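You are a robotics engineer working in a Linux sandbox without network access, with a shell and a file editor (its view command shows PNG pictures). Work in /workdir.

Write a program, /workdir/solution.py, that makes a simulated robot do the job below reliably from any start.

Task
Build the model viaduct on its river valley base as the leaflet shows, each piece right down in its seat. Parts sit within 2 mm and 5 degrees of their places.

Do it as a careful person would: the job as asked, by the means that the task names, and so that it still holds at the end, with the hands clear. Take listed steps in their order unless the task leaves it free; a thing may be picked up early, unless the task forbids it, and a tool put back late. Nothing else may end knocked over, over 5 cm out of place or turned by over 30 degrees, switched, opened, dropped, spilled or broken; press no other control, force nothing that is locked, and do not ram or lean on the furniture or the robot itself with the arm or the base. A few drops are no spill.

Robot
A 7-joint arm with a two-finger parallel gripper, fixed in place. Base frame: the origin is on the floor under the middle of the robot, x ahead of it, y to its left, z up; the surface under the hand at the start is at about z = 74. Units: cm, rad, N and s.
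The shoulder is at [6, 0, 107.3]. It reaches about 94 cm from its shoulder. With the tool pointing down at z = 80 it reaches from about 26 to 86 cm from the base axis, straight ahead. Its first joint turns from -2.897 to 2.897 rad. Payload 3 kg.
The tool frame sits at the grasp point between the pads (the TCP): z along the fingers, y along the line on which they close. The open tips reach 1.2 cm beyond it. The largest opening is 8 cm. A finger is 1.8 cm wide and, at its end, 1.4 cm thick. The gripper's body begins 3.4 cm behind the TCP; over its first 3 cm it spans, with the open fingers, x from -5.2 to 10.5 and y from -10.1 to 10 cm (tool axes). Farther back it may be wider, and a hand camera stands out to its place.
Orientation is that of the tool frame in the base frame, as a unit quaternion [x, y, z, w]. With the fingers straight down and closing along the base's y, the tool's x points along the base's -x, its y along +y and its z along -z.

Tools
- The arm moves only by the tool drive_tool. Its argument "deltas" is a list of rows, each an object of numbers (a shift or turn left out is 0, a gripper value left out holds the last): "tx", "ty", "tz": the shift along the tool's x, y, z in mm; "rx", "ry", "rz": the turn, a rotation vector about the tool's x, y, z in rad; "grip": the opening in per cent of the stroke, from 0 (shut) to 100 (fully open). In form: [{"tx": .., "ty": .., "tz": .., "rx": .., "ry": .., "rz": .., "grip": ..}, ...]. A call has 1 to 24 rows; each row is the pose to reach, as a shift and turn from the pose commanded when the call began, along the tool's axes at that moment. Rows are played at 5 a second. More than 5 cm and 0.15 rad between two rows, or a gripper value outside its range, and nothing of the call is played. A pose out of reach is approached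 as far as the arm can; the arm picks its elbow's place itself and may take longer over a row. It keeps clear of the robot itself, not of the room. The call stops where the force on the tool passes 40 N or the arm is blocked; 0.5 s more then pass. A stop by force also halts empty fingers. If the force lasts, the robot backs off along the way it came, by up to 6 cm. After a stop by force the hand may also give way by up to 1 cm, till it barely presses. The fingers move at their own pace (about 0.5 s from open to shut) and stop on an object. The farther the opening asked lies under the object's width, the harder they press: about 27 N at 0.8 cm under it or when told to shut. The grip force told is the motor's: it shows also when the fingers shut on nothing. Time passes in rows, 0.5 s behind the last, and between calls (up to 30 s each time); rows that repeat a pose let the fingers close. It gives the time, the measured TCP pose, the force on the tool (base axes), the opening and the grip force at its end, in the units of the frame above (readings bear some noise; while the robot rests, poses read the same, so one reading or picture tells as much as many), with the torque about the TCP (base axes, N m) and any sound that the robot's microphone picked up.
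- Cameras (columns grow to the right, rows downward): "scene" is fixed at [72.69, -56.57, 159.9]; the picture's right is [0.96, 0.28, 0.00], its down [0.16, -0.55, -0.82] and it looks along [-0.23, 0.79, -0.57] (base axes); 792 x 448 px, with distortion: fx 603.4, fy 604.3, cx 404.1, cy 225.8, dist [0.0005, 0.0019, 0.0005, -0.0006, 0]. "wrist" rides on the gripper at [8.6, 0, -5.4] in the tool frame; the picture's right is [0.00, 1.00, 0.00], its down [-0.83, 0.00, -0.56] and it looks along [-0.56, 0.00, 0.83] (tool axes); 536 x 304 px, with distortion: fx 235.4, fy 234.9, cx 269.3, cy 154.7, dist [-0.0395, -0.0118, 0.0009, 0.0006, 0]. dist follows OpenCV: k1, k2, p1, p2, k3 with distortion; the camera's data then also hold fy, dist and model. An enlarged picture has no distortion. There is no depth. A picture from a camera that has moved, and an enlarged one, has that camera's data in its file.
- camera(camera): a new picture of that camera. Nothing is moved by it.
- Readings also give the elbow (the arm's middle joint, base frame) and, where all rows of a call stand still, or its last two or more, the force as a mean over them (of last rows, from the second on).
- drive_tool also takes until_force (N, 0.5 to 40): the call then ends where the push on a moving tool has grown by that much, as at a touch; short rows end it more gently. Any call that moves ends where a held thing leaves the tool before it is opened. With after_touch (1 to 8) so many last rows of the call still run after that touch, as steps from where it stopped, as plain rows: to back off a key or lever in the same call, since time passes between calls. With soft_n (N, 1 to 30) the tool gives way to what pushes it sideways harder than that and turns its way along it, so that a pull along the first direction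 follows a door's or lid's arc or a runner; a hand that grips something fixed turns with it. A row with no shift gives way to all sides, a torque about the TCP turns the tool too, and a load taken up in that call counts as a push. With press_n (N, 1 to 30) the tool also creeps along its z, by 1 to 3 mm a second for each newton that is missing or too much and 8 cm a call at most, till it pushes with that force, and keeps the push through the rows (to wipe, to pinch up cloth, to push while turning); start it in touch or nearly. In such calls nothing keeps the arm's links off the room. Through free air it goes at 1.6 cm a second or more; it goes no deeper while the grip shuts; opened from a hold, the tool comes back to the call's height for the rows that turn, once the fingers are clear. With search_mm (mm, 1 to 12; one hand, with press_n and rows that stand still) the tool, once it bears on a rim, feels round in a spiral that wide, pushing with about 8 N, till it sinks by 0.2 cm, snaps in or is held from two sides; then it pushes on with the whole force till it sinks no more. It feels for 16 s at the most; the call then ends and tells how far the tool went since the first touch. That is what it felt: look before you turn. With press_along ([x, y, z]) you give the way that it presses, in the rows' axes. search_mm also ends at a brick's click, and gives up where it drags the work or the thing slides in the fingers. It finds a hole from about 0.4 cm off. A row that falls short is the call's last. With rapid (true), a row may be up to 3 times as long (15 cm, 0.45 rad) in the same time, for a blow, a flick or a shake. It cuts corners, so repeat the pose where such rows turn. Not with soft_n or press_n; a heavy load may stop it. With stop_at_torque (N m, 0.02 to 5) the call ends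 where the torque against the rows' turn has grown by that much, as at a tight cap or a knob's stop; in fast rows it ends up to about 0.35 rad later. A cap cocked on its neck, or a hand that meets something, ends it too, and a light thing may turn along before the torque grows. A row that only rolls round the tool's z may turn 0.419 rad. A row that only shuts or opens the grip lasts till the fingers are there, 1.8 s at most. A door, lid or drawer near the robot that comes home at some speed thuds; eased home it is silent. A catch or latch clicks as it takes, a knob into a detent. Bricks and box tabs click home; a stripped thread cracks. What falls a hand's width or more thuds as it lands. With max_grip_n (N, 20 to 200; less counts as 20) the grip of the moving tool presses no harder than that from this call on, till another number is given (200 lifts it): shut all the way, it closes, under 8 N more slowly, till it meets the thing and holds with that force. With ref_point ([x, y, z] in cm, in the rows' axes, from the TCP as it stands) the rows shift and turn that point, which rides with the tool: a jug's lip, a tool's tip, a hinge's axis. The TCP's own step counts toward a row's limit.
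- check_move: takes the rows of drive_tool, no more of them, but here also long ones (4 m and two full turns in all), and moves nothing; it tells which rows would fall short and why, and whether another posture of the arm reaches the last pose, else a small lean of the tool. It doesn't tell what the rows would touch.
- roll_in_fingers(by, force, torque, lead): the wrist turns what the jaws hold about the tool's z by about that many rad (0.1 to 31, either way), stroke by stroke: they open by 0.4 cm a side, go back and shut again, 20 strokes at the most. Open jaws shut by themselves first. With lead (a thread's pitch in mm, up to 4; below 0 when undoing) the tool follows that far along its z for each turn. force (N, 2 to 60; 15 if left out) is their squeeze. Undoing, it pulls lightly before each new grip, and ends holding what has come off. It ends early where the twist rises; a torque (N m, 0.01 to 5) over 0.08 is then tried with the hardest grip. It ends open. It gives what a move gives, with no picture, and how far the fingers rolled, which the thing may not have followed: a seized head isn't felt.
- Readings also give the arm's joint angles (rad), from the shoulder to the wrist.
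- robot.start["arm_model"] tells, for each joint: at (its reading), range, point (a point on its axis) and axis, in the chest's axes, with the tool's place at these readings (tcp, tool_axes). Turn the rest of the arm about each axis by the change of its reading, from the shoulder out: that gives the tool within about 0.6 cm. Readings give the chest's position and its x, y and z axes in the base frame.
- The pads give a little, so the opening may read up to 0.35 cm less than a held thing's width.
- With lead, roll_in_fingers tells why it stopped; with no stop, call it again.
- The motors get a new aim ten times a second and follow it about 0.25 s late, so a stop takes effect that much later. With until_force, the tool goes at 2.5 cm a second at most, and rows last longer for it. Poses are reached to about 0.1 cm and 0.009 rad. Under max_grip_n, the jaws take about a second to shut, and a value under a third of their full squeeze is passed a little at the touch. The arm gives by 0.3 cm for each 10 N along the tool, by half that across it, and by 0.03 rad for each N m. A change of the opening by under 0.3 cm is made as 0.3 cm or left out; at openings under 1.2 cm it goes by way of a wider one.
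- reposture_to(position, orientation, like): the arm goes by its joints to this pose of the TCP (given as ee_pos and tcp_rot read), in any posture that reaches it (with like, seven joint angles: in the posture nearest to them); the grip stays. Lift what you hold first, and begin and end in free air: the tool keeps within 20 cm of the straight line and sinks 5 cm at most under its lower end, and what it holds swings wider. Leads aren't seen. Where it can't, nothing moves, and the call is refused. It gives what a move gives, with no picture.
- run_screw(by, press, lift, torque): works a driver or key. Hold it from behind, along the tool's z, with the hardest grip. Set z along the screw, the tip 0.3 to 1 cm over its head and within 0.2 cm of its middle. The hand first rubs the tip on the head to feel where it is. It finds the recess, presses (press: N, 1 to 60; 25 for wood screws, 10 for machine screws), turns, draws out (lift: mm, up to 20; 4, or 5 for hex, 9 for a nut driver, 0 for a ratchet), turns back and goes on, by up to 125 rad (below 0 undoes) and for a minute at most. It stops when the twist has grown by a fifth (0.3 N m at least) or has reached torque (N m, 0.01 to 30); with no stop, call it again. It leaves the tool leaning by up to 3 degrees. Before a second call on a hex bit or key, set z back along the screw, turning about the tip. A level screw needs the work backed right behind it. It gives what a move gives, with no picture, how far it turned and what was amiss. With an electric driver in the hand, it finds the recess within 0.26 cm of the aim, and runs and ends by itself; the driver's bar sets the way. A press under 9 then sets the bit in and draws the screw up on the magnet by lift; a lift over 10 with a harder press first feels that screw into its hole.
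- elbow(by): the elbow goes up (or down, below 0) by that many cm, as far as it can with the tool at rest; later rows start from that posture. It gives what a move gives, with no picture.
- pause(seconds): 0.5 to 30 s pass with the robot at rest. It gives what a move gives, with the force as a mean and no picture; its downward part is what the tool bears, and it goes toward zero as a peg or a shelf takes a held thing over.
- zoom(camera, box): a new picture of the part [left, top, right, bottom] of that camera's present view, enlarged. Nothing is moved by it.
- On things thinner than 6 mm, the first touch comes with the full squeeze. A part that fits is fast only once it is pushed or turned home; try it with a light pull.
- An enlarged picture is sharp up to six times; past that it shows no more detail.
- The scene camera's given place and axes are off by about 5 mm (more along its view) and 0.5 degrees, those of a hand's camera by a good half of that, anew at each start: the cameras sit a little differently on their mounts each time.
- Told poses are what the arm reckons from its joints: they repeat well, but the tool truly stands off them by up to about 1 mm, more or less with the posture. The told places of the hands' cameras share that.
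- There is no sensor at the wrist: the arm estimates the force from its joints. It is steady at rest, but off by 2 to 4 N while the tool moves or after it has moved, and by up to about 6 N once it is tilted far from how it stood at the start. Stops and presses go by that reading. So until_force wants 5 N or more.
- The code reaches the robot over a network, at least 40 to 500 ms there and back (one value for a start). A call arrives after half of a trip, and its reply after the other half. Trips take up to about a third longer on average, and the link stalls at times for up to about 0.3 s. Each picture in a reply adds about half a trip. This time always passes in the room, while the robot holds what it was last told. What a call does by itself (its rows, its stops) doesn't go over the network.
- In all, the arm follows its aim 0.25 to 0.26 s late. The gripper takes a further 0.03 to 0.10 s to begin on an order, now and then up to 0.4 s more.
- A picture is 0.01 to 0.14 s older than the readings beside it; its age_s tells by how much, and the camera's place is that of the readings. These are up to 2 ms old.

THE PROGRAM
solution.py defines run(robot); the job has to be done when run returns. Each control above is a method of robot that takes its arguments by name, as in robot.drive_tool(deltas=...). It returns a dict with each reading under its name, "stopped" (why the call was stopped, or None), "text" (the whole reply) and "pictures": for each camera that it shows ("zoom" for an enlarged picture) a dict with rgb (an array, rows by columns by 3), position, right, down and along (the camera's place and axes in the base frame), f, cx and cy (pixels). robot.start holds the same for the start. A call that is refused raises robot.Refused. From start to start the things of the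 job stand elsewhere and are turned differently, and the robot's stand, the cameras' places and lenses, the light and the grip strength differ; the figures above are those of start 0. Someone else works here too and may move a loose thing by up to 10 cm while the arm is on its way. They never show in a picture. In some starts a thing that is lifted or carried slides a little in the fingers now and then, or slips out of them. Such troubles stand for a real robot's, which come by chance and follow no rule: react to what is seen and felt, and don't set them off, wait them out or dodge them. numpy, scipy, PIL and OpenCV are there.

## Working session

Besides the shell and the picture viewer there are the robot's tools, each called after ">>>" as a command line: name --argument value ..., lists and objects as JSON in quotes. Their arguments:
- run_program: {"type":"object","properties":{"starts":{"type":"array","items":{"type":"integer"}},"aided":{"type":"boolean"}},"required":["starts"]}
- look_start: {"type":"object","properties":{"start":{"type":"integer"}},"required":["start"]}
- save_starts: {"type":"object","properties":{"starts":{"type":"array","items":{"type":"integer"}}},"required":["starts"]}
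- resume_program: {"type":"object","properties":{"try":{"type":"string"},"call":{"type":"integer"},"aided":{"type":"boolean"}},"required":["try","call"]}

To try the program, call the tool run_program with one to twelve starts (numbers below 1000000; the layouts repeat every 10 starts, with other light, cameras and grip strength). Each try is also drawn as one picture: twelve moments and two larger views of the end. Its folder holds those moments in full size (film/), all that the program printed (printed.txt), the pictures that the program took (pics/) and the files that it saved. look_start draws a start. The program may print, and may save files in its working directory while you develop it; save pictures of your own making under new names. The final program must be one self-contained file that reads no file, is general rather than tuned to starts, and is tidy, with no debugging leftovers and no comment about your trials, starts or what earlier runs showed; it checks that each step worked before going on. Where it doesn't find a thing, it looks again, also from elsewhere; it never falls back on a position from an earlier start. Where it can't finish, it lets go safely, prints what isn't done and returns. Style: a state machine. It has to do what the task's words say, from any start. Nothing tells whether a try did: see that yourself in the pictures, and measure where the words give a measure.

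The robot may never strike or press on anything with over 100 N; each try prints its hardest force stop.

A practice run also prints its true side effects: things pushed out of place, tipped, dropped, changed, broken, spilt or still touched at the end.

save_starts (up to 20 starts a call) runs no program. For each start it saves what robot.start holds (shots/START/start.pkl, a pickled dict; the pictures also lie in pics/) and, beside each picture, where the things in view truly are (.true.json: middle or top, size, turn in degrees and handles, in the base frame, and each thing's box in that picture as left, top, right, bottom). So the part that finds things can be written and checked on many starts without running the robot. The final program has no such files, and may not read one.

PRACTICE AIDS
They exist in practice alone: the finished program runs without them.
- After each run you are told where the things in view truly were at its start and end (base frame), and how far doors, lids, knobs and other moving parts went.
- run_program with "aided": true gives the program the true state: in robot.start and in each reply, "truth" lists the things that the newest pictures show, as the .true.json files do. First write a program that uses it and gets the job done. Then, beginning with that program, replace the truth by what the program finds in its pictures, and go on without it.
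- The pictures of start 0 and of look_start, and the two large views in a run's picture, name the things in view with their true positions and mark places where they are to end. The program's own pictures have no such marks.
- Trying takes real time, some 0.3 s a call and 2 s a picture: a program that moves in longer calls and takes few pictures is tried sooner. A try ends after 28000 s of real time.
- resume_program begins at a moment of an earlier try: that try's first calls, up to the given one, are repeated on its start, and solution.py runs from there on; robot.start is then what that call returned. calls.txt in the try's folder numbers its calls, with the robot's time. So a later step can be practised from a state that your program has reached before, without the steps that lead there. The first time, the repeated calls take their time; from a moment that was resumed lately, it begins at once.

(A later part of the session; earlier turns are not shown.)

```bash
cd /workdir; cat dev/core.py dev/sight.py
```

```text
from collections import Counter
from functools import lru_cache
from itertools import chain, islice, product

import numpy as np
import cv2
from numpy.linalg import inv as inverse
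from scipy.linalg import eigh
from scipy.ndimage import gaussian_filter1d, grey_dilation
from scipy.spatial import ConvexHull
from scipy.spatial.transform import Rotation

# ---------------------------------------------------------------- rigid motions

UP = np.array([0.0, 0.0, 1.0])


def pose(position=(0, 0, 0), rotation=None):
    matrix = np.eye(4)
    matrix[:3, 3] = position
    if rotation is not None:
        matrix[:3, :3] = rotation
    return matrix


def turn(vector):
    return Rotation.from_rotvec(vector).as_matrix()


def turn_vector(rotation):
    return Rotation.from_matrix(rotation).as_rotvec()


def turn_onto(source, target):
    return Rotation.align_vectors([target], [source])[0].as_matrix()


def flat_pose(x, y, z, yaw=0.0):
    return pose((x, y, z), turn(UP * yaw))


def apply(matrix, points):
    return np.asarray(points, float) @ matrix[:3, :3].T + matrix[:3, 3]


def twist_pose(twist):
    return pose(twist[:3], turn(twist[3:]))


def pose_twist(matrix):
    return np.r_[matrix[:3, 3], turn_vector(matrix[:3, :3])]


def yaw_of(matrix):
    return np.arctan2(matrix[1, 0], matrix[0, 0])


def offset(first, second, points=((0, 0, 0), (5, 0, 0), (0, 5, 0)), axes=3):
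    """How far apart two poses put the same points, at most. With two axes, height does not count."""
    return np.linalg.norm((apply(first, points) - apply(second, points))[:, :axes], axis=1).max()


def unit(vector):
    return np.asarray(vector, float) / max(np.linalg.norm(vector), 1e-9)


# ---------------------------------------------------------------- shapes

COLOURS = {
    "pale": (195, 170, 128), "stone": (152, 123, 82), "granite": (105, 92, 73), "slate": (81, 71, 60),
    "timber": (105, 80, 53), "door": (255, 214, 150), "glass": (200, 195, 164), "brick": (120, 74, 49),
    "grass": (104, 112, 53), "water": (78, 91, 76), "soil": (70, 54, 38), "wood": (174, 139, 92),
    "table": (174, 153, 124), "ballast": (100, 81, 60), "rail": (232, 201, 151),
    "slot": (77, 66, 47), "rubber": (65, 58, 46), "metal": (200, 178, 149),
}
MATERIALS = list(COLOURS)


class Shape:
    """A union of convex solids, each given as (corner points, material)."""

    def __init__(self, solids):
        self.points = np.vstack([points for points, _ in solids])
        self.faces, normals, materials, edges, buried, first = [], [], [], [], [], 0
        hulls = [ConvexHull(points) for points, _ in solids]
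        self.bounds = [hull.equations for hull in hulls]
        self.centroid = np.average([hull.points.mean(axis=0) for hull in hulls], 0, [hull.volume for hull in hulls])
        for (points, material), planes in zip(solids, self.bounds):
            owners = {}
            for index in np.unique(np.round(planes, 4) + 0.0, axis=0, return_index=True)[1]:
                normal, offset = planes[index, :3], planes[index, 3]
                ring = np.flatnonzero(np.abs(points @ normal + offset) < 1e-4)
                spokes = points[ring] - points[ring].mean(axis=0)
                ring = ring[np.argsort(np.arctan2(np.cross(spokes[0], spokes) @ normal, spokes @ spokes[0]))] + first
                for ends in zip(ring, np.roll(ring, 1)):
                    owners.setdefault(tuple(sorted(ends)), []).append(len(self.faces))
                skin = self.points[ring] * 0.99 + self.points[ring].mean(axis=0) * 0.01 + normal * 1e-3
                buried.append(any((skin @ other[:, :3].T + other[:, 3] < 1e-4).all() for other in self.bounds))
                self.faces.append(ring)
                normals.append(normal)
                materials.append(MATERIALS.index(material))
            edges += [ends + tuple(faces) for ends, faces in owners.items() if len(faces) == 2]
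            first += len(points)
        self.normals, self.materials, self.edges = np.array(normals), np.array(materials), np.array(edges)
        self.exposed = ~np.array(buried)
        self.edges = self.edges[self.exposed[self.edges[:, 2:]].any(axis=1)]
        self.anchors = np.array([ring[0] for ring in self.faces])
        self.low, self.high = self.points.min(axis=0), self.points.max(axis=0)
        self.centre = (self.low + self.high) / 2
        self.hull = self.points[ConvexHull(self.points).vertices]
        self.radius = np.linalg.norm(self.hull - self.centre, axis=1).max()

    def rests(self, steadiness):
        """Yields the poses in which the shape lies on level ground, its weight over the origin, and takes some tilt."""
        for normal in np.unique(np.round(ConvexHull(self.hull).equations[:, :3], 4) + 0.0, axis=0):
            lying = pose(rotation=turn_onto(normal, -UP)) @ pose(-self.centroid)
            corners = apply(lying, self.hull)
            height = -corners[:, 2].min()
            if ConvexHull(corners[corners[:, 2] < 0.03 - height, :2]).equations[:, 2].max() < -steadiness * height:
                yield pose(UP * height) @ lying

    def skin(self, spacing):
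        """Points that cover the outer faces."""
        points = []
        for face in np.flatnonzero(self.exposed):
            ring = self.points[self.faces[face]]
            for b, c in zip(ring[1:], ring[2:]):
                count = int(np.linalg.norm([b - ring[0], c - ring[0], c - b], axis=1).max() / spacing) + 1
                i, j = np.tril_indices(count + 1)
                points.append(ring[0] + np.outer(i - j, b - ring[0]) / count + np.outer(j, c - ring[0]) / count)
        points = np.vstack([self.hull] + points)
        kept = np.unique(np.round(points / spacing), axis=0, return_index=True)[1]
        return np.vstack([self.hull, points[kept]])


class Body:
    def __init__(self, shape, place):
        self.shape, self.pose = shape, place

    @property
    def middle(self):
        return apply(self.pose, self.shape.centre)

    @property
    def corners(self):
        return apply(self.pose, self.shape.hull)

    def distance(self, points, limit=4.0):
        """How far points lie outside the body (negative inside), up to the limit."""
        local = apply(inverse(self.pose), points)
        result = np.full(len(local), limit)
        near = np.flatnonzero(((local > self.shape.low - limit) & (local < self.shape.high + limit)).all(axis=1))
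        for planes in self.shape.bounds if len(near) else ():
            result[near] = np.minimum(result[near], (local[near] @ planes[:, :3].T + planes[:, 3]).max(axis=1))
        return result


def loft(*levels):
    """Corners of stacked rectangles, each (middle x, middle y, length, width, z)."""
    return np.array([(x + i * dx / 2, y + j * dy / 2, z)
                     for x, y, dx, dy, z in levels for i in (-1, 1) for j in (-1, 1)], float)


def block(x, y, dx, dy, bottom, top):
    return loft((x, y, dx, dy, bottom), (x, y, dx, dy, top))


def peg(x, y, dx, dy, bottom, height, bevel):
    top = bottom + height
    return loft((x, y, dx, dy, bottom), (x, y, dx, dy, top - bevel), (x, y, dx - 2 * bevel, dy - 2 * bevel, top))


def extrude(outline, axis, start, end):
    return np.array([np.insert(np.array(corner, float), axis, level) for corner in outline for level in (start, end)])


# ---------------------------------------------------------------- pictures

GAMMA = 2.2
FEATURE_MIX = np.array([[0.33, 2.2, 0.6], [0.45, -2.2, 0.6], [0.22, 0.0, -1.2]])


def features(rgb):
    """Log brightness and two stressed log colour ratios: their steps ignore exposure and colour cast."""
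    return np.log(np.maximum(rgb, 0) + 14.0) @ FEATURE_MIX


ALBEDO = features(np.array(list(COLOURS.values())))
TOP_LIGHT, FRONT_LIGHT = np.array([0.0, -0.04, -0.06]), np.array([0.43, 0.03, 0.02])


class View:
    """An undistorted picture and its camera. `screens` are the fingers, where they hide part of it."""

    def __init__(self, rgb, focal, centre, camera):
        self.rgb = rgb.astype(np.float32)
        self.height, self.width = rgb.shape[:2]
        self.f, self.centre, self.pose = focal, np.array(centre, float), camera
        self.screens = []

    def local(self, points):
        return (points - self.pose[:3, 3]) @ self.pose[:3, :3]

    def pixels(self, local):
        return local[..., :2] / np.maximum(local[..., 2:], 0.5) * self.f + self.centre

    def project(self, points):
        return self.pixels(self.local(points))

    def inside(self, pixels, margin=0):
        return ((pixels >= margin) & (pixels <= np.array([self.width, self.height]) - 1 - margin)).all(axis=-1)

    def crop(self, ends):
        """Cuts line segments down to their parts in the picture; those outside shrink to points."""
        corners = self.rays(np.array([(0, 0), (1, 0), (1, 1), (0, 1)]) * (self.width - 1.0, self.height - 1.0))
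        first, last = (self.local(ends) @ np.cross(corners, np.roll(corners, -1, axis=0)).T).transpose(1, 0, 2)
        crossing = first / np.where(first == last, 1e-9, first - last)
        enter = np.where(first < 0, np.where(last < 0, 1, crossing), 0).max(axis=1)
        leave = np.maximum(np.where(last < 0, crossing.clip(0, 1), 1).min(axis=1), enter)
        return ends[:, :1] + np.column_stack([enter, leave])[..., None] * np.diff(ends, axis=1)

    def rays(self, pixels):
        return np.concatenate([(pixels - self.centre) / self.f, np.ones_like(pixels[..., :1])], axis=-1)


def sample(image, pixels):
    """Bilinear values of an image at a two-dimensional array of pixel positions."""
    return cv2.remap(image, pixels.astype(np.float32), None, cv2.INTER_LINEAR, borderMode=cv2.BORDER_REPLICATE)


def clip_near(polygon, near=1.0):
    kept = []
    for a, b in zip(polygon, np.roll(polygon, -1, axis=0)):
        if a[2] >= near:
            kept.append(a)
        if (a[2] >= near) != (b[2] >= near):
            kept.append(a + (b - a) * (near - a[2]) / (b[2] - a[2]))
    return np.array(kept)


class Rendering:
    """Which face of which body each pixel of a view should show. Face 0 is the backdrop."""

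    def __init__(self, view, bodies, backdrop="table"):
        self.view = view
        self.labels = np.zeros((view.height, view.width), np.int32)
        nearness = np.zeros(self.labels.shape, np.float32)
        across = ((np.arange(view.width) - view.centre[0]) / view.f).astype(np.float32)
        down = ((np.arange(view.height) - view.centre[1]) / view.f).astype(np.float32)[:, None]
        planes, normals, materials = [np.zeros((1, 3))], [UP[None]], [[MATERIALS.index(backdrop)]]
        self.first, count = {}, 1
        size = np.array([view.width, view.height])
        for body in list(bodies) + view.screens:
            shape = body.shape
            local = view.local(apply(body.pose, shape.points))
            pixels = view.pixels(local)
            normal = shape.normals @ body.pose[:3, :3].T
            facing = normal @ view.pose[:3, :3]
            offset = np.einsum("ij,ij->i", facing, local[shape.anchors])
            plane = facing / np.where(np.abs(offset) < 1e-6, 1e-6, offset)[:, None]
            in_view = local[:, 2].max() > 1 and (pixels.max(axis=0) >= 0).all() and (pixels.min(axis=0) < size).all()
            for face in np.flatnonzero(shape.exposed & (offset < -0.05)) if in_view else ():
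                ring = shape.faces[face]
                if local[ring, 2].max() <= 1:
                    continue
                outline = pixels[ring] if local[ring, 2].min() >= 1 else view.pixels(clip_near(local[ring]))
                x0, y0 = np.maximum(outline.min(axis=0), 0).astype(int)
                x1, y1 = np.minimum(outline.max(axis=0) + 2, size).astype(int)
                if x1 <= x0 or y1 <= y0:
                    continue
                mask = np.zeros((y1 - y0, x1 - x0), np.uint8)
                cv2.fillConvexPoly(mask, np.round((outline - (x0, y0)) * 16).astype(np.int32), 1, cv2.LINE_8, 4)
                a, b, c = plane[face].astype(np.float32)
                depth = np.minimum(a * across[x0:x1] + b * down[y0:y1] + c, 1 / max(local[ring, 2].min(), 1))
                nearer = (mask > 0) & (depth > nearness[y0:y1, x0:x1])
                nearness[y0:y1, x0:x1][nearer] = depth[nearer]
                self.labels[y0:y1, x0:x1][nearer] = count + face
            self.first[body] = count
            count += len(shape.faces)
            planes.append(plane)
            normals.append(normal)
            materials.append(shape.materials)
        self.planes, self.normals, self.materials = np.vstack(planes), np.vstack(normals), np.concatenate(materials)
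        facing = (-self.normals @ view.pose[:3, 2:3]).clip(0)
        self.features = ALBEDO[self.materials] + self.normals[:, 2:] * TOP_LIGHT + facing * FRONT_LIGHT

    def at(self, pixels):
        x, y = np.round(pixels).astype(int).transpose(pixels.ndim - 1, *range(pixels.ndim - 1))
        return self.labels[y.clip(0, self.view.height - 1), x.clip(0, self.view.width - 1)]


# ---------------------------------------------------------------- edge matching

# How much the features vary within one surface, and how far a real edge's step may be from the expected.
GRAIN, SHADING = np.float32([0.09, 0.028, 0.02]), np.float32([0.27, 0.075, 0.048])
SEEN = 0.52


class Edges:
    """The visible, contrasting edges of some bodies in one view, cut into short pieces."""

    def __init__(self, rendering, bodies, piece=14.0):
        view = self.view = rendering.view
        ends = view.crop(np.vstack([apply(body.pose, body.shape.points)[body.shape.edges[:, :2]] for body in bodies]))
        faces = np.vstack([body.shape.edges[:, 2:] + rendering.first[body] for body in bodies])
        owner = np.repeat(np.arange(len(bodies)), [len(body.shape.edges) for body in bodies])
        local = view.local(ends)
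        span = np.diff(view.pixels(local), axis=1)[:, 0]
        length = np.linalg.norm(span, axis=1)
        counts = np.where((local[..., 2].min(axis=1) > 1) & (length > 7), np.ceil(length / piece), 0).astype(int)
        edge = np.repeat(np.arange(len(counts)), counts)
        rank = np.arange(len(edge)) - np.repeat(np.cumsum(counts) - counts, counts)
        trim = (1.5 / length[edge])[:, None]
        along = trim + (1 - 2 * trim) * (rank[:, None] + np.linspace(0.07, 0.93, 7)) / counts[edge, None]
        along /= along + (1 - along) * local[edge, 1:, 2] / local[edge, :1, 2]
        points = ends[edge, :1] + along[..., None] * (ends[edge, 1:] - ends[edge, :1])
        local = view.local(points)
        pixels = view.pixels(local)
        normal = span[edge, ::-1] * (-1, 1) / length[edge, None]

        near, far = (np.array([rendering.at(pixels + side * gap * normal[:, None]) for side in (-1, 1)])
                     for gap in (1.4, 3.0))
        owned = ((near == faces[edge, :1]) | (near == faces[edge, 1:])).any(axis=0)
        hidden = (np.einsum("spkj,pkj->spk", rendering.planes[near], local) > 1 + 0.06 / local[..., 2]).any(axis=0)
        looks = rendering.features
        step = (looks[near[1]] + looks[far[1]] - looks[near[0]] - looks[far[0]]) / 2
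< truncated lines 327-334 >
....samples, self.normal, self.expected = pixels[keep], normal[keep], expected[keep]
        self.owner = owner[edge[keep]]
        self.trust = np.where((good & clean).sum(axis=1) >= 5, 1.0, 0.25)[keep] * (contrast(self.expected) / 4 - 0.6).clip(0, 1)
        self.points = np.einsum("pk,pkj->pj", self.share, points[keep])
        middle = view.local(self.points)
        slope = np.column_stack([self.normal, -(self.normal * middle[:, :2]).sum(axis=1) / middle[:, 2]])
        self.gradient = (slope * view.f / middle[:, 2:]) @ view.pose[:3, :3].T

    def jacobian(self, frame):
        """Pixels across each piece for a small twist about `frame`, in that frame's axes."""
        lever = np.cross(self.points - frame[:3, 3], self.gradient)
        return np.hstack([self.gradient @ frame[:3, :3], lever @ frame[:3, :3]])

    def read(self, reach):
        """For each piece and offset across it: the exact place of a colour step there, and its score."""
        if not len(self.points):
            return np.zeros((2, 0, 2 * reach + 1))
        offsets = np.arange(-reach - 4, reach + 5)
        grid = self.samples[:, :, None] + offsets[:, None] * self.normal[:, None, None]
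        values = sample(self.view.rgb, grid.reshape(len(grid), -1, 2)).reshape(*grid.shape[:3], 3)
        looks = features(np.einsum("pk,pkoc->poc", self.share, values))
        score = step_score((looks[:, 6:-2] + looks[:, 7:-1] - looks[:, 1:-7] - looks[:, 2:-6]) / 2,
                           self.expected[:, None])
        light = np.einsum("pk,pkoc->poc", self.share, 255 * (values / 255) ** GAMMA)
        change = gaussian_filter1d(light, 0.8, axis=1, order=1)
        direction = light[:, 6:-2] - light[:, 2:-6]
        direction /= np.linalg.norm(direction, axis=2, keepdims=True) + 1e-6
        left, mid, right = ((change[:, k:k + 2 * reach + 1] * direction).sum(axis=2) for k in (3, 4, 5))
        peak = (mid >= left) & (mid > right) & (mid > 0.2)
        fraction = np.where(peak, 0.5 * (left - right) / np.minimum(left - 2 * mid + right, -1e-6), 0)
        return np.array([offsets[4:-4] + fraction, peak * score * self.trust[:, None]])


def contrast(step):
    return np.linalg.norm(step / GRAIN, axis=-1)


def step_score(seen, expected):
    """The chance that a colour step is the expected edge, rather than texture or some other edge."""
    size, miss = np.minimum(seen ** 2 @ GRAIN ** -2, 60), (seen - expected) ** 2 @ SHADING ** -2
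    ratio = (3 + size) / (3 + miss)
    return 1 - 1 / (1 + ratio * ratio * ratio / 45)


def nearest_steps(steps, predicted, width):
    shifts, scores = steps
    weights = scores / (1 + ((shifts - predicted[:, None]) / width) ** 2) ** 2
    best = np.arange(len(predicted)), weights.argmax(axis=1)
    return shifts[best], weights[best]


def solve(steps, jacobian, sigma, so_far, start, width):
    """Robust least squares: the change of the unknowns that lays the pieces on the steps."""
    change = start
    for tolerance in np.geomspace(width, 1.2, 5):
        shifts, weights = nearest_steps(steps, jacobian @ change, tolerance)
        weighted = jacobian.T * weights / tolerance ** 2
        change = np.linalg.solve(weighted @ jacobian + np.diag(sigma ** -2), weighted @ shifts - so_far / sigma ** 2)
    return change


def sweep(steps, jacobian, sigma, spread):
    """Tries a grid over the three least known unknowns; gives the best and the grid's pitch in pixels."""
    axes = [axis for axis in np.argsort(-spread)[:3] if spread[axis] > 1.5]
    if not axes:
        return np.zeros(6), 1.5
    counts = np.ceil(spread[axes] / 1.5).clip(1, 10).astype(int)
    pitch = max(1.5, (spread[axes] / counts).max())
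    grid = np.zeros((np.prod(2 * counts + 1), 6))
    ticks = [np.linspace(-2.5, 2.5, 2 * count + 1) * sigma[axis] for axis, count in zip(axes, counts)]
    grid[:, axes] = np.stack(np.meshgrid(*ticks), axis=-1).reshape(-1, len(axes))
    lag = np.arange(-int(1.5 * pitch), int(1.5 * pitch) + 1)
    scores = grey_dilation(steps[1], structure=-0.35 * (lag[None] / pitch) ** 2, mode="constant").clip(0)
    rows = np.arange(0, len(scores), len(scores) // 500 + 1)
    columns = (grid @ jacobian[rows].T + scores.shape[1] / 2).astype(int).clip(0, scores.shape[1] - 1)
    total = scores[rows, columns].sum(axis=1) - 0.3 * ((grid / sigma) ** 2).sum(axis=1)
    return grid[total.argmax()], pitch


def locate(views, group, scene, frame, sigma):
    """Moves a group of bodies as one till its edges meet those in the views.

    `sigma` tells how far it may be off, as a twist about `frame`. The result, from 0 to 1, is the
    share of the expected edges that were found, lowered if those that fix one direction are missing."""
    sigma, total = np.maximum(sigma, 1e-4), np.zeros(6)
    scene = [body for body in scene if body not in group] + list(group)
    for stage in range(3):
        edges = [Edges(Rendering(view, scene), group) for view in views]
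        jacobian = np.vstack([found.jacobian(frame) for found in edges])
        if len(jacobian) < 8:
            return 0.0
        spread = 2.5 * sigma * np.percentile(np.abs(jacobian), 97, axis=0)
        reach = int(np.clip(np.linalg.norm(spread) + 4, 6, 70)) if stage == 0 else (8, 4)[stage - 1]
        steps = np.concatenate([found.read(reach) for found in edges], axis=1)
        start, width = sweep(steps, jacobian, sigma, spread) if stage == 0 else (np.zeros(6), 3.0 / stage)
        change = solve(steps, jacobian, sigma, total, start, width)
        total += change
        motion = frame @ twist_pose(change) @ inverse(frame)
        frame = motion @ frame
        for body in group:
            body.pose = motion @ body.pose
    weights = nearest_steps(steps, jacobian @ change, 1.6)[1]
    trust = np.concatenate([found.trust for found in edges])
    found, expected = (jacobian.T * share @ jacobian + np.diag(2 / sigma ** 2) for share in (weights, trust))
    return float(min(weights.sum() / trust.sum(), eigh(found, expected, eigvals_only=True)[0] + 0.25))


def refit(views, group, scene, frame, priors, least=0.45):
    """Locates bodies near their known poses. On failure they stay as they were.

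    `priors` are the ways in which they may be off, the likeliest first. A later one has to fit clearly better."""
    before = best = [body.pose for body in group]
    for rank, sigma in enumerate(priors):
        quality = locate(views, group, scene, frame, sigma)
        if 0.25 < quality and (rank or quality < 0.7):
            moved = group[0].pose @ inverse(before[0]) @ frame
            quality = locate(views, group, scene, moved, np.min(priors, axis=0) / 2)
        if quality > (max(least, SEEN) if rank else least):
            least, best = quality + 0.08, [body.pose for body in group]
        for body, place in zip(group, before):
            body.pose = place
        if least > 0.68:
            break
    for body, place in zip(group, best):
        body.pose = place
    return best is not before


def brightness(view, points):
    return features(sample(view.rgb, view.project(points)[None]))[0, :, 0]


def in_sight(views, body, scene):
    return sum(Edges(Rendering(view, scene), [body]).trust.sum() for view in views) > 20


def calibrate(views, bodies, known):
    """Fits bodies that lie at known heights and the hand camera's seat on its mount, all together.

    `known` is the mount's correction so far. Gives the further correction."""
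    first = 3 * len(bodies)
    sigma = np.r_[[0.5, 0.5, 0.03] * len(bodies), (0.3, 0.3, 0.5), [0.005] * 3, ([0.03] * 3 + [0.0008] * 3) * len(views)]
    total = np.zeros(len(sigma))
    total[first:first + 6] = pose_twist(known)
    correction = np.eye(4)
    for reach, width in ((12, 6.0), (7, 3.0), (4, 2.0)):
        blocks, steps = [], []
        for index, view in enumerate(views):
            edges = Edges(Rendering(view, bodies), bodies)
            rows = np.zeros((len(edges.points), len(sigma)))
            for number, body in enumerate(bodies):
                own = edges.owner == number
                rows[own, 3 * number:3 * number + 3] = edges.jacobian(pose(body.middle))[own][:, [0, 1, 5]]
            for column in (first, first + 6 + 6 * index):
                rows[:, column:column + 6] = -edges.jacobian(view.pose)
            blocks.append(rows)
            steps.append(edges.read(reach))
        change = solve(np.concatenate(steps, axis=1), np.vstack(blocks), sigma, total, np.zeros(len(sigma)), width)
        total += change
        for body, (x, y, yaw) in zip(bodies, change[:first].reshape(-1, 3)):
            body.pose = pose(body.middle) @ flat_pose(x, y, 0, yaw) @ pose(-body.middle) @ body.pose
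        shared, *own = change[first:].reshape(-1, 6)
        correction = correction @ twist_pose(shared)
        for view, twist in zip(views, own):
            view.pose = view.pose @ twist_pose(shared + twist)
    return correction


# ---------------------------------------------------------------- searching

SECTORS = 16


@lru_cache(maxsize=None)
def template(kind, rest, backdrop, sector):
    """Pairs of points on either side of a lying thing's edges, seen from one sector, and the steps between them."""
    body = Body(kind.shape, kind.rests[rest])
    azimuth, elevation = (sector % SECTORS) * 2 * np.pi / SECTORS, (sector // SECTORS + 0.5) * np.pi / 12
    along = -np.array([np.cos(azimuth) * np.cos(elevation), np.sin(azimuth) * np.cos(elevation), np.sin(elevation)])
    right = unit(np.cross(along, UP))
    distance, scale = 30 + 2 * kind.shape.radius, 4 / kind.grain
    size = int(2.6 * kind.shape.radius * scale) + 20
    camera = pose(body.middle - distance * along, np.column_stack([right, np.cross(along, right), along]))
    view = View(np.zeros((size, size, 3)), distance * scale, (size / 2, size / 2), camera)
    rendering = Rendering(view, [body], backdrop)
    image = cv2.GaussianBlur(rendering.features[rendering.labels].astype(np.float32), (0, 0), 1.4)
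    slopes = np.stack([cv2.Sobel(image, cv2.CV_32F, 1, 0), cv2.Sobel(image, cv2.CV_32F, 0, 1)], axis=-2)
    strength = np.linalg.norm(slopes, axis=(2, 3)) * (rendering.labels > 0)
    pixels = []
    while not pixels or (len(pixels) < 48 and strength.max() > 0.5):
        pixels.append(np.unravel_index(strength.argmax(), strength.shape)[::-1])
        cv2.circle(strength, tuple(map(int, pixels[-1])), max(4, size // 22), 0, -1)
    pixels = np.array(pixels)
    normal = np.linalg.svd(slopes[pixels[:, 1], pixels[:, 0]])[0][..., 0]
    inner, outer = (sample(image, (pixels + side * 4 * normal)[None])[0] for side in (-1, 1))
    rays = view.rays(pixels.astype(float))
    depth = 1 / np.einsum("ij,ij->i", rays, rendering.planes[rendering.at(pixels)]).clip(1e-3)
    points = apply(camera, rays * depth.clip(30, 30 + 4 * kind.shape.radius)[:, None])
    across = normal @ camera[:3, :2].T * kind.grain
    clear = contrast(outer - inner) > 4
    return (points - across)[clear], (points + across)[clear], (outer - inner)[clear]


def scan(views, kind, rest, backdrop, spots, yaws):
    """Rates each pairing of a yaw and a spot by how much of the thing's outline the views show there."""
    total, weight = np.zeros((2, len(yaws), len(spots)))
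    for view in views:
        shown = np.flatnonzero(view.inside(view.project(spots), -20) & (view.local(spots)[:, 2] > 5))
        if not len(shown):
            continue
        sight = view.pose[:3, 3] - spots[shown] - UP * kind.rests[rest][2, 3]
        distance = np.linalg.norm(sight, axis=1)
        blur = 0.35 * kind.grain * view.f / np.median(distance)
        image = cv2.GaussianBlur(features(view.rgb).astype(np.float32), (0, 0), max(blur, 0.5))
        band = (np.arcsin(sight[:, 2] / distance) / (np.pi / 12)).astype(int).clip(0, 5)
        origins = view.local(spots[shown]).astype(np.float32)
        for row, yaw in enumerate(yaws):
            azimuth = np.round((np.arctan2(sight[:, 1], sight[:, 0]) - yaw) * SECTORS / 2 / np.pi).astype(int)
            sectors = band * SECTORS + azimuth % SECTORS
            axes = (turn(UP * yaw).T @ view.pose[:3, :3]).astype(np.float32)
            for sector in np.unique(sectors):
                *sides, expected = template(kind, rest, backdrop, int(sector))
                if len(expected) < 6:
                    continue
                members = np.flatnonzero(sectors == sector)[:30000]
                inner, outer = (view.pixels(origins[members, None] + side.astype(np.float32) @ axes) for side in sides)
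                seen = view.inside(inner, 2)
                scores = step_score(sample(image, outer) - sample(image, inner), expected) * seen
                total[row, shown[members]] += scores.mean(axis=1)
                weight[row, shown[members]] += seen.mean(axis=1)
    return total / np.maximum(weight + 0.3, 1.0)


def spots_in(frame, length, width, pitch):
    """A grid over a rectangle about a frame's origin."""
    x, y = (np.linspace(-size / 2, size / 2, int(size / pitch) + 1) for size in (length, width))
    return apply(frame, np.stack(np.meshgrid(x, y, 0.0), axis=-1).reshape(-1, 3))


def search(views, kind, scene, ground, count=1, yaws=None, rests=(0,), tilt=0.0, least=0.45):
    """Finds up to `count` things of a kind that lie clear of the known ones.

    `ground` holds the spots where they may lie, by the material there; `tilt` is how far they may be propped up."""
    pitch = 1.2 * kind.grain / kind.shape.radius
    guesses = []
    for rest, (backdrop, spots) in product(rests, ground.items()):
        full = np.pi if kind.reversible and rest == 0 else 2 * np.pi
        turns = np.linspace(0, full, int(full / pitch) + 1, endpoint=False) if yaws is None else yaws
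        scores = scan(views, kind, rest, backdrop, spots, turns)
        for _ in range(3 * count + 4):
            row, column = np.unravel_index(scores.argmax(), scores.shape)
            guesses.append((scores[row, column], flat_pose(*spots[column], turns[row]), rest))
            similar = np.cos(turns - turns[row]) > np.cos(4 * pitch)
            scores[np.ix_(similar, np.linalg.norm(spots - spots[column], axis=1) < 4 * kind.grain)] = 0
    guesses = [(score, frame, Part(kind, frame @ kind.rests[rest])) for score, frame, rest in guesses if score > 0.12]
    guesses = [guess for guess in sorted(guesses, key=lambda guess: -guess[0]) if not guess[2].overlaps(scene, 0.2 + 8 * tilt)]
    sigma = np.array([0.6 * kind.grain, 0.6 * kind.grain, 0.04 + 3 * tilt, tilt, tilt, 0.7 * pitch])
    fitted = [(score + locate(views, [part], scene, frame, sigma), frame, part)
              for score, frame, part in guesses[:3 * (count + len(rests) + 1)]]
    found = []
    for rating, frame, part in sorted(fitted, key=lambda entry: -entry[0]):
        if len(found) < count and rating > least and not part.overlaps(scene + found):
            if locate(views, [part], scene + found, frame, sigma / 2.5) > least:
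                found.append(part)
    return found
```

```bash
cd /workdir; cat dev/kit.py dev/arm.py
```

```text
# ---------------------------------------------------------------- the kit

SIDES, HALF_TURN = (-1, 1), flat_pose(0, 0, 0, np.pi)
RIVER, BANK, SPRINGING, DECK = 1.42, 3.62, 9.1, 15.7
AXIS, SPAN = 2.0, 10.8
TABLE, TRAY, HOLDER = 74.0, 0.6, 0.65


def base_solids():
    solids = [(block(0, 0, 43.95, 14.85, 0, 1.36), "soil"), (block(0, 0, 17.04, 14.85, 1.36, 1.44), "water"),
              (peg(-17.5, -4.98, 2.16, 1.18, 3.63, 0.67, 0.15), "pale")]
    for side in SIDES:
        bank = [(side * x, z) for x, z in ((8.52, 1.36), (8.52, 1.44), (13.5, 3.63), (21.9, 3.63), (21.9, 1.36))]
        solids += [(extrude(bank, 1, -7.4, 7.4), "grass"),
                   (peg(side * SPAN / 2, AXIS, 1.35, 2.96, 1.44, 0.78, 0.15), "pale"),
                   (peg(side * 17.5, AXIS, 1.35, 2.96, 3.63, 0.78, 0.15), "pale")]
    return solids


def footing_solids():
    cutwaters = [(0, side * 4.3, z) for side in SIDES for z in (0, 1.6)]
    return [(np.vstack([block(0, 0, 3.2, 5.6, 0, 2.2), cutwaters]), "granite"),
            (peg(0, 0, 1.35, 2.96, 2.2, 0.78, 0.15), "pale")]


def pier_solids():
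    ribs = [(peg(side * 0.65, 0, 0.57, 2.36, 5.49, 0.6, 0.14), "pale") for side in SIDES]
    return [(block(0, 0, 2.5, 5.0, 0, 5.14), "stone"), (block(0, 0, 2.79, 5.28, 5.14, 5.49), "pale")] + ribs


def abutment_solids():
    """The ledge that carries an arch points along -x."""
    solids = [(block(-0.63, 0, 4.65, 5.0, 0, 5.49), "stone"), (block(0, 0, 3.39, 5.0, 5.49, 11.12), "stone"),
              (block(0, 0, 3.39, 5.79, 11.12, 12.09), "pale"), (peg(0, 0, 1.1, 1.18, 12.09, 0.6, 0.14), "pale"),
              (peg(-2.33, 0, 0.57, 2.36, 5.49, 0.6, 0.14), "pale")]
    for side in SIDES:
        solids += [(block(0.05, side * 2.43, 3.3, 0.75, 12.09, 14.33), "stone"),
                   (block(0.05, side * 2.43, 3.39, 0.83, 14.33, 14.59), "pale")]
    return solids


def arch_solids():
    curve = [(4.17 * np.cos(angle), 0.8 + 4.17 * np.sin(angle)) for angle in np.linspace(0, np.pi, 11)]
    solids = [(extrude([a, b, (b[0], 5.65), (a[0], 5.65)], 1, -2.5, 2.5), "stone") for a, b in zip(curve, curve[1:])]
    for side in SIDES:
        solids += [(block(side * 4.765, 0, 1.19, 5.0, 0, 5.65), "stone"),
                   (block(0, side * 2.3, 9.7, 0.58, 6.5, 6.62), "slot")]
    return solids + [(block(0, 0, 10.72, 5.79, 5.65, 6.61), "pale")]


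def track_solids():
    rails = [(block(0, side * 0.875, 39, 0.13, 1.24, 1.31), "rail") for side in SIDES]
    return [(block(0, 0, 39, 3.39, 0, 0.8), "ballast")] + rails


def parapet_solids():
    """The origin is at the foot of the wall, above the tongue."""
    return [(peg(0, 0, 9.6, 0.55, 0, 0.6, 0.13) * (1, 1, -1), "pale"), (block(0, 0, 10.72, 0.59, 0, 2.02), "brick"),
            (block(0, 0, 10.72, 0.61, 2.02, 2.21), "pale")]


def hut_solids():
    """The door and the window face -y."""
    return [(block(0, 0, 3.6, 2.4, 0, 2.51), "timber"),
            (extrude([(-1.3, 2.51), (1.3, 2.51), (0, 3.31)], 0, -1.9, 1.9), "slate"),
            (block(-0.8, -1.2, 1.0, 0.04, 0.01, 2.2), "door"), (block(0.8, -1.2, 1.0, 0.04, 1.1, 2.01), "glass")]


def tray_solids(length, width, holders=()):
    return [(block(0, 0, length, width, 0, TRAY), "wood")] + [
        (block(x, y, 11.2, 1.58, TRAY, TRAY + HOLDER), "wood") for x, y in holders]


class Grip:
    """A way to hold a part: the tool's pose in the part's frame, the width between the pads,
    and the numbers of the part's lies in which it can be used."""

    def __init__(self, tool, width, cost, lies=(0,)):
        self.tool, self.width, self.cost, self.lies = tool, width, cost, set(lies)


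def tool_axes(camera_yaw, lean=0.0):
    """Fingers down, the camera towards a yaw; a positive lean lowers the camera."""
    return turn(UP * camera_yaw) @ np.diag([1.0, -1.0, -1.0]) @ turn((0, -lean, 0))


def from_above(width, camera_yaws, tips, leans, shifts=(0,), cost=0.0):
    """Grips on an upright part, with the finger tips reaching down to a height on it. Angles in degrees."""
    grips = []
    for yaw, lean, shift in product(np.radians(camera_yaws), np.radians(leans), shifts):
        height = tips + 1.2 * np.cos(lean) + 0.9 * abs(np.sin(lean))
        tool = pose((shift * np.cos(yaw), shift * np.sin(yaw), height), tool_axes(yaw, lean))
        grips.append(Grip(tool, width, cost + abs(lean) / 0.21 + abs(shift) / 1.5))
    return grips


class Kind:
    """A kind of thing.

    grain       the size of the details by which it is searched for
    reversible  whether it looks the same turned end for end
    entry       the depth to which it goes into its seat
    grips       those by which it is put into its seat
    clasps      boxes whose two faces across an axis the jaws can close on, as (axis, corners)
    lies        the ways it can be set down, upright first
    rests       those of them in which it may be found after a fall"""

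    def __init__(self, name, solids, grain, reversible=True, entry=0.0, grips=(), clasps=(), steadiness=0.3):
        self.name, self.shape, self.grain, self.reversible = name, Shape(solids), grain, reversible
        self.entry, self.grips, self.clasps = entry, grips, clasps
        self.skin = self.shape.skin(0.8)
        self.foot = self.shape.hull[self.shape.hull[:, 2] < 0.05]
        self.ends = [np.eye(4), HALF_TURN] if reversible else [np.eye(4)]
        self.lies = self.distinct(self.shape.rests(steadiness) if grips else (), self.ends[:1])
        self.rests = self.distinct(self.shape.rests(0.3) if grips else (), self.ends)

    def distinct(self, lies, ends):
        kept = [pose(-UP * self.shape.low[2])]
        for lie in lies:
            if all(lie[2, :3] @ (known @ end)[2, :3] < 0.98 for known, end in product(kept, ends)):
                kept.append(lie)
        return kept


class Part(Body):
    def __init__(self, kind, place):
        super().__init__(kind.shape, place)
        self.kind, self.stopovers = kind, 0

    @property
    def lie(self):
        """The number of the nearest of its kind's lies."""
        return int(np.argmax([lie[2, :3] @ self.pose[2, :3] for lie in self.kind.lies]))

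    @property
    def up(self):
        """The direction in it that would point straight up if it were not propped."""
        return self.pose[:3, :3] @ self.kind.lies[self.lie][2, :3]

    def turned(self, rotation):
        return pose(self.middle, rotation) @ pose(-self.middle) @ self.pose

    def in_jaws(self, grip):
        """The pose it takes in a grip: the hand leans sideways only so far, and the jaws turn it the rest."""
        closing = self.pose[:3, :3] @ grip.tool[:3, 1]
        slope = np.arcsin(closing[2].clip(-1, 1))
        return self.pose if abs(slope) < 0.2 else self.turned(
            turn(unit(np.cross(UP, closing)) * (slope - 0.2 * np.sign(slope))))

    def overlaps(self, bodies, depth=0.2):
        skin = apply(self.pose, self.kind.skin)
        apart = min(2.5, 0.4 + (self.shape.high - self.shape.low).min())
        return any(np.mean(body.distance(skin, 0.1) < -depth) > 0.02 or
                   (body.kind is self.kind and np.linalg.norm(body.middle - self.middle) < apart)
                   for body in bodies if body is not self and body.kind not in TRAYS)


TOP = Shape([(block(0, 0, 400, 400, -2, 0), "table")])
BASE = Kind("base", base_solids(), 1.3, reversible=False)
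FOOTING = Kind("pier footing", footing_solids(), 0.45, entry=0.8,
               grips=from_above(3.2, (90, 270), 0.4, (0, 12, -12)),
               clasps=[(0, block(0, 0, 3.2, 5.6, 0, 2.2)), (2, block(0, 0, 1.1, 2.7, 0, 2.98))])
PIER = Kind("pier", pier_solids(), 0.4, entry=0.8,
            grips=from_above(2.5, (90, 270), 2.7, (0, 12, -12)),
            clasps=[(axis, block(0, 0, 2.5, 5.0, 0, 5.14)) for axis in (0, 1)])
ABUTMENT = Kind("abutment", abutment_solids(), 0.5, reversible=False, entry=0.8,
                grips=from_above(5.8, (180,), 10.7, (0, 8, 16, -8, -16))
                + from_above(5.8, (0,), 10.7, (0, 16, -16), cost=1)
                + from_above(3.4, (90, 270), 10.5, (0, 12, -12), cost=2),
                clasps=[(axis, block(0, 0, 3.39, 5.0, 5.49, 11.12)) for axis in (0, 1)])
ARCH = Kind("arch", arch_solids(), 0.45, entry=0.6,
            grips=from_above(5.8, (0, 180), 5.1, (0, 10, 20, 25, 30, 35, 40, -10, -20), (0, 1.5, 3, 4.2)),
            clasps=[(1, block(0, 0, 10.72, 5.79, 5.65, 6.61))]
            + [(axis, block(side * 4.765, 0, 1.19, 5.0, 0, 6.61)) for side in SIDES for axis in (1, 2)])
TRACK = Kind("track", track_solids(), 0.7, entry=0.6, grips=from_above(3.4, (0, 180), 0.22, (0,)))
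PARAPET = Kind("parapet", parapet_solids(), 0.3, entry=0.6, steadiness=0.04,
               grips=from_above(0.6, (0, 180), 1.5, (0, 8, 14, -8, -14)),
               clasps=[(1, block(0, 0, 10.72, 0.6, 0, 2.21)), (2, block(0, 0, 9.3, 0.6, -0.6, 2.21))])
HUT = Kind("hut", hut_solids(), 0.35, reversible=False, entry=0.7,
           grips=from_above(3.8, (270,), 1.0, (15, 20, 25, 30)),
           clasps=[(axis, block(0, 0, 3.6, 2.4, 0, 2.51)) for axis in (0, 1)])

PIECES = (FOOTING, PIER, ABUTMENT, ARCH, TRACK, PARAPET, HUT)

# A point on the hut's door and one on the plain wall beside it.
DOOR_AND_WALL = ((-0.8, -1.2, 0.6), (0.8, -1.2, 0.6))

HOLDERS = [(x, y) for x in (-14, 0, 14) for y in (1.2, 4.82)]
TRAYS = {
    Kind("masonry tray", tray_solids(19, 31), 1.2): (FOOTING, PIER, ABUTMENT, HUT),
    Kind("arch tray", tray_solids(17, 31), 1.2): (ARCH,),
    Kind("track tray", tray_solids(44, 13, HOLDERS), 1.2): (TRACK, PARAPET),
}

# The leaflet's steps 2 to 8: each piece and its seat in the frame of the base.
LEAFLET = (
    [(FOOTING, flat_pose(side * SPAN / 2, AXIS, RIVER)) for side in SIDES]
    + [(PIER, flat_pose(side * SPAN / 2, AXIS, BANK)) for side in SIDES]
    + [(ABUTMENT, flat_pose(17.9, AXIS, BANK)), (ABUTMENT, flat_pose(-17.9, AXIS, BANK, np.pi))]
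    + [(ARCH, flat_pose(bay * SPAN, AXIS, SPRINGING)) for bay in (-1, 1, 0)]
    + [(TRACK, flat_pose(0, AXIS, DECK))]
    + [(PARAPET, flat_pose(bay * SPAN, AXIS + side * 2.3, DECK)) for side in (1, -1) for bay in (-1, 1, 0)]
    + [(HUT, flat_pose(-17.5, -4.98, BANK))]
)


# ---------------------------------------------------------------- the robot

FINGER = Shape([(block(0, 0.72, 1.85, 1.44, -0.95, 1.2), "rubber"),
                (loft((0, 1.0, 2.0, 1.1, -0.9), (0, 1.95, 2.1, 1.4, -3.4)), "metal")])
PALM = Shape([
    (block(0, 0, 4.2, 20.2, -10.5, -3.4), "metal"), (block(-4.1, 0, 2.2, 3.0, -8.2, -4.1), "rubber"),
    (apply(pose((8.6, 0, -5.4), turn((0, -0.6, 0))), block(0, 0, 2.4, 2.4, -2.5, 0)), "rubber"),
    (loft((5.0, 0, 6.0, 1.0, -9.6), (8.5, 0, 1.5, 1.0, -6.5)), "rubber"),
    (extrude([(4.8 * np.cos(a), 4.8 * np.sin(a)) for a in np.arange(8) * np.pi / 4], 2, -27, -10.5), "metal"),
])
FINGER_SKIN, PALM_SKIN = FINGER.skin(0.35), PALM.skin(0.9)
PAD = np.array([(x, 0, z) for x in np.linspace(-0.85, 0.85, 18) for z in np.linspace(-0.9, 1.15, 21)])
PAD_AREA, STROKE = 3.9, 8.0


def finger_poses(gap):
    return [flat_pose(0, gap / 2, 0), flat_pose(0, -gap / 2, 0, np.pi)]


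def finger_skin(gap):
    return np.vstack([apply(place, FINGER_SKIN) for place in finger_poses(gap)])


def raised(place, height):
    return pose(UP * height) @ place


def clasp(kind, box, axis, tool):
    """The grip that comes nearest to a tool pose while the hand stays off the part and the ground, or None."""
    low, high = box.min(axis=0), box.max(axis=0)
    width = high[axis] - low[axis]
    lies = {number: lie @ tool for number, lie in enumerate(kind.lies)}
    lies = {number: place for number, place in lies.items() if place[2, 2] < -0.55 and abs(place[2, 1]) < 0.2}
    if not lies:
        return None
    back = max((room - apply(place, points)[:, 2].min()) / -place[2, 2] for place in lies.values()
               for room, points in ((0.15, finger_skin(width + 1.8)), (0.75, PALM_SKIN)))
    part = Body(kind.shape, np.eye(4))
    for more in np.arange(0, 2.5, 0.4):
        drawn = tool @ pose(-UP * (max(back, 0) + more))
        pad = apply(drawn, PAD)
        area = PAD_AREA * np.mean(((pad > low) & (pad < high)).all(axis=1))
        if area < min(0.8, 0.36 * (high - low).min() ** 2):
            break
        if (part.distance(apply(drawn, PALM_SKIN), 0.5).min() > 0.35
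                and part.distance(apply(drawn, finger_skin(width + 0.35)), 0.1).min() > 0):
            cost = 1 / np.sqrt(area) + np.linalg.norm(drawn[:3, 3] - kind.shape.centroid) / 3
            return Grip(drawn, width, cost + 3 * min(1 + place[2, 2] for place in lies.values()), lies)
    return None


@lru_cache(maxsize=None)
def all_round(kind):
    """Grips from all sides of a part. Those that serve in two lies can turn it from one to the other."""
    grips = []
    angles = np.radians(np.add.outer((0, 90, 180, 270), (0, 20, 35, 45, 55, 70))).ravel()
    for axis, box in kind.clasps:
        middle, size = box.mean(axis=0), np.ptp(box, axis=0)
        spans = (size / 2 - 0.7).clip(0) * (np.arange(3) != axis)
        sites = product(*(np.unique(np.linspace(-span, span, 5 if span > 3 else 3)) for span in spans))
        for site, side, angle in product(sites, SIDES, angles):
            closing = side * np.eye(3)[axis]
            along = turn(closing * angle) @ np.eye(3)[axis - 1]
            tool = pose(middle + site, np.column_stack([np.cross(closing, along), closing, along]))
            grips.append(clasp(kind, box, axis, tool))
    return sorted(filter(None, grips), key=lambda grip: grip.cost)


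def stopover_plans(kind, lie):
    """Yields (grips, next lie, grips to go on with) for a part in some lie, first what brings it nearest to upright."""
    easiest = sorted(kind.grips, key=lambda grip: grip.cost)[:2]
    if lie == 0:
        yield kind.grips, 0, easiest
    grips, turns = all_round(kind), [0] + [np.inf] * (len(kind.lies) - 1)
    for grip in grips * 3:
        for number in grip.lies:
            turns[number] = min(turns[number], 1 + min(turns[other] for other in grip.lies))
    for goal in np.argsort(turns):
        if turns[goal] < turns[lie] or goal == lie:
            onward = {tuple(grip.tool[:3, :3].round(1).flat): grip for grip in grips[::-1]
                      if goal in grip.lies and min(turns[other] for other in grip.lies) < turns[goal]}
            yield [grip for grip in grips if {lie, goal} <= grip.lies], goal, list(onward.values()) if goal else easiest


class Arm:
    """Straight moves of the tool, and what the arm can reach. `tool` is the measured pose, `aim` the commanded."""

    WRIST_RANGE = np.radians((-190, 102))

    def __init__(self, robot):
        self.robot = robot
        model = robot.start["arm_model"]
        points, tcp, axis = np.array(model["point"]), np.array(model["tcp"]), np.array(model["axis"][6])
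        self.shoulder = points[0] + robot.start["chest position"]
        self.links = np.linalg.norm(points[3] - points[0]), np.linalg.norm(points[4] - points[3])
        self.hand_length = (tcp - points[4]) @ axis
        self.wrist_offset = np.linalg.norm(np.cross(tcp - points[4], axis))
        self.note(robot.start)
        self.aim = self.tool

    def note(self, reply):
        self.tool = pose(reply["ee_pos"], Rotation.from_quat(reply["tcp_rot"]).as_matrix())
        self.gap, self.squeeze = reply["finger_gap"], reply["gripper_force"]
        self.stopped = reply["stopped"]

    def wrist(self, tool):
        inward = unit(apply(inverse(tool), self.shoulder) * (1, 1, 0))
        return apply(tool, inward * self.wrist_offset - UP * self.hand_length)

    def posture(self, tool):
        """The reach that is left at a tool pose, and about how far the last joint is turned there."""
        x, y, z = apply(inverse(tool), self.shoulder) + UP * self.hand_length
        spare = sum(self.links) - np.hypot(np.hypot(x, y) - self.wrist_offset, z)
        return spare, (-np.arctan2(y, x) + 1.25 * np.pi) % (2 * np.pi) - 1.25 * np.pi

    def forearm_room(self, tool, points):
        """How far points are from the wrist and the forearm, taken to run straight to the shoulder."""
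        wrist = self.wrist(tool)
        along = unit(self.shoulder - wrist)
        nearest = wrist + np.outer(((points - wrist) @ along).clip(0), along)
        return np.linalg.norm(points - nearest, axis=1).min() - 7.0

    def bend(self, tool):
        """About how far the hand is bent down from the line of the forearm, with the elbow up."""
        (upper, fore), line = self.links, self.wrist(tool) - self.shoulder
        distance = np.linalg.norm(line)
        corner = np.arccos(np.clip((fore ** 2 + distance ** 2 - upper ** 2) / (2 * fore * distance), -1, 1))
        forearm = np.arcsin(line[2] / distance) - corner - 0.21
        return forearm - np.arctan2(tool[2, 2], tool[:2, 2] @ unit(line[:2]))

    def strain(self, tool):
        """A cost for working at a tool pose and just over it; infinite where the arm cannot."""
        spare, wrist = self.posture(tool)
        spare = min(spare, self.posture(raised(tool, 5))[0])
        if not (0.7 < spare < 48 and tool[2, 2] < -0.55 and self.WRIST_RANGE[0] < wrist < self.WRIST_RANGE[1]):
            return np.inf
        bend = self.bend(tool)
        cramp = 1.5 * max(0.0, 2.5 - spare) + 4 * max(0.0, 0.7 + tool[2, 2]) + 6 * max(0.0, 0.25 - bend)
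        return cramp + 0.25 * wrist ** 2 if bend > -0.3 and self.wrist(tool)[2] > TABLE + 9.5 else np.inf

    def within_reach(self, tool, spare=0.7):
        """The pose itself or, if that is too far out, one drawn towards the shoulder."""
        tool = tool.copy()
        for _ in range(4):
            tool[:2, 3] += unit((self.shoulder - tool[:3, 3])[:2]) * max(0.0, spare - self.posture(tool)[0])
        return tool

    def path(self, start, goal, step):
        """Poses from start to goal, eased at both ends, that turn the way the last joint allows."""
        bearings = [np.arctan2(*(end[:2, 3] - self.shoulder[:2])[::-1]) for end in (start, goal)]
        swing = (bearings[1] - bearings[0] + np.pi) % (2 * np.pi) - np.pi
        swing -= self.posture(goal)[1] - self.posture(start)[1]
        rest = turn_vector(start[:3, :3].T @ turn(-UP * swing) @ goal[:3, :3])
        direct = turn_vector(start[:3, :3].T @ goal[:3, :3])
        if np.linalg.norm(direct) < 1.0:
            swing, rest = 0.0, direct
        shift = goal[:3, 3] - start[:3, 3]
        count = int(1.3 * max(np.linalg.norm(shift) / step, (abs(swing) + np.linalg.norm(rest)) / 0.13)) + 1
        shares = np.arange(1, count + 1) / count
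        shares -= 0.3 * np.sin(2 * np.pi * shares) / (2 * np.pi)
        return [pose(start[:3, 3] + share * shift, turn(UP * swing * share) @ start[:3, :3] @ turn(rest * share))
                for share in shares]

    def follow(self, poses, opening=None, touching=False, **options):
        """Drives through poses. False if the move was cut short."""
        for first in range(0, len(poses), 24):
            rows = []
            for place in poses[first:first + 24]:
                twist = pose_twist(inverse(self.aim) @ place) * (10, 10, 10, 1, 1, 1)
                rows.append(dict(zip(("tx", "ty", "tz", "rx", "ry", "rz"), twist.tolist())))
                if opening is not None:
                    rows[-1]["grip"] = float(np.clip(100 * opening / STROKE, 0, 100))
            self.note(self.robot.drive_tool(deltas=rows, **options))
            if self.stopped or offset(self.tool, place) > 1.0:
                self.aim = self.tool
                return False
            # Single landings scatter, so only a part of each miss is taken to be the arm's bias.
            self.aim = place if touching else place @ twist_pose(0.4 * pose_twist(inverse(place) @ self.tool))
        return True

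    def move(self, goal, step=3.0, opening=None, **options):
        return self.follow(self.path(self.aim, goal, step), opening, **options)

    def slide(self, shift, step=3.0, **options):
        """Moves without touching the orientation, which the arm keeps better than it finds it."""
        return self.move(pose(shift) @ self.aim, step, **options)

    def nudge(self, goal, axis):
        """A fine correction. The arm skips or rounds up tiny steps, so it goes by way of a small roll about an axis."""
        detour = pose(goal[:3, 3] + UP * 0.25, turn(axis * 0.03) @ goal[:3, :3])
        return self.follow(self.path(self.aim, detour, 0.5) + [goal], until_force=8)

    def set_opening(self, opening):
        self.follow([self.aim] * 2, opening)

    def holds(self, width):
        return width - 0.4 < self.gap < width + 0.3 and self.squeeze > 5


def camera_pose(picture):
    axes = np.column_stack([picture["right"], picture["down"], picture["along"]])
    return pose(picture["position"], Rotation.from_matrix(axes).as_matrix())


class Cameras:
    """Takes undistorted, enlarged pictures, with the cameras' poses corrected as far as they are known."""

    def __init__(self, robot, arm):
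        self.robot, self.arm = robot, arm
        self.frames = {name: View(picture["rgb"], picture["f"], (picture["cx"], picture["cy"]), camera_pose(picture))
                       for name, picture in robot.start["pictures"].items()}
        self.mount = inverse(arm.tool) @ self.frames["wrist"].pose
        self.correction = {"wrist": np.eye(4), "scene": np.eye(4)}

    def correct(self, camera, motion):
        self.correction[camera] = self.correction[camera] @ motion

    def look(self, camera, points=None, largest=3.0):
        """The camera's whole view, or that part of it which holds some points."""
        frame = self.frames[camera]
        if camera == "wrist":
            frame.pose = self.arm.tool @ self.mount
        size = np.array([frame.width, frame.height], float)
        middle, half = size / 2, size / 2
        if points is not None:
            pixels = frame.project(points).clip(0, size)
            low, high = pixels.min(axis=0), pixels.max(axis=0)
            half = size / 2 * np.clip(((high - low + 24) / size).max(), 1 / largest, 1)
            middle = np.clip((low + high) / 2, half, size - half)
        picture = self.robot.zoom(camera=camera, box=np.r_[middle - half, middle + half].tolist())["pictures"]["zoom"]
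        told = camera_pose(picture)
        view = View(picture["rgb"], picture["f"], (picture["cx"] - 0.5, picture["cy"] - 0.5),
                    told @ self.correction[camera])
        if camera == "wrist":
            self.arm.tool = told @ inverse(self.mount)
        view.screens = [Body(FINGER, self.arm.tool @ place) for place in finger_poses(self.arm.gap)]
        return view

    def aimed(self, target, camera_yaw, lean, height):
        """The tool pose, at a height over a point, from which the hand camera looks at that point."""
        tool = pose(rotation=tool_axes(camera_yaw, lean))
        camera = tool @ self.mount
        tool[:3, 3] = target - camera[:3, 3] + camera[:3, 2] * (height + camera[2, 3]) / camera[2, 2]
        return self.arm.within_reach(tool, 2.0)
```

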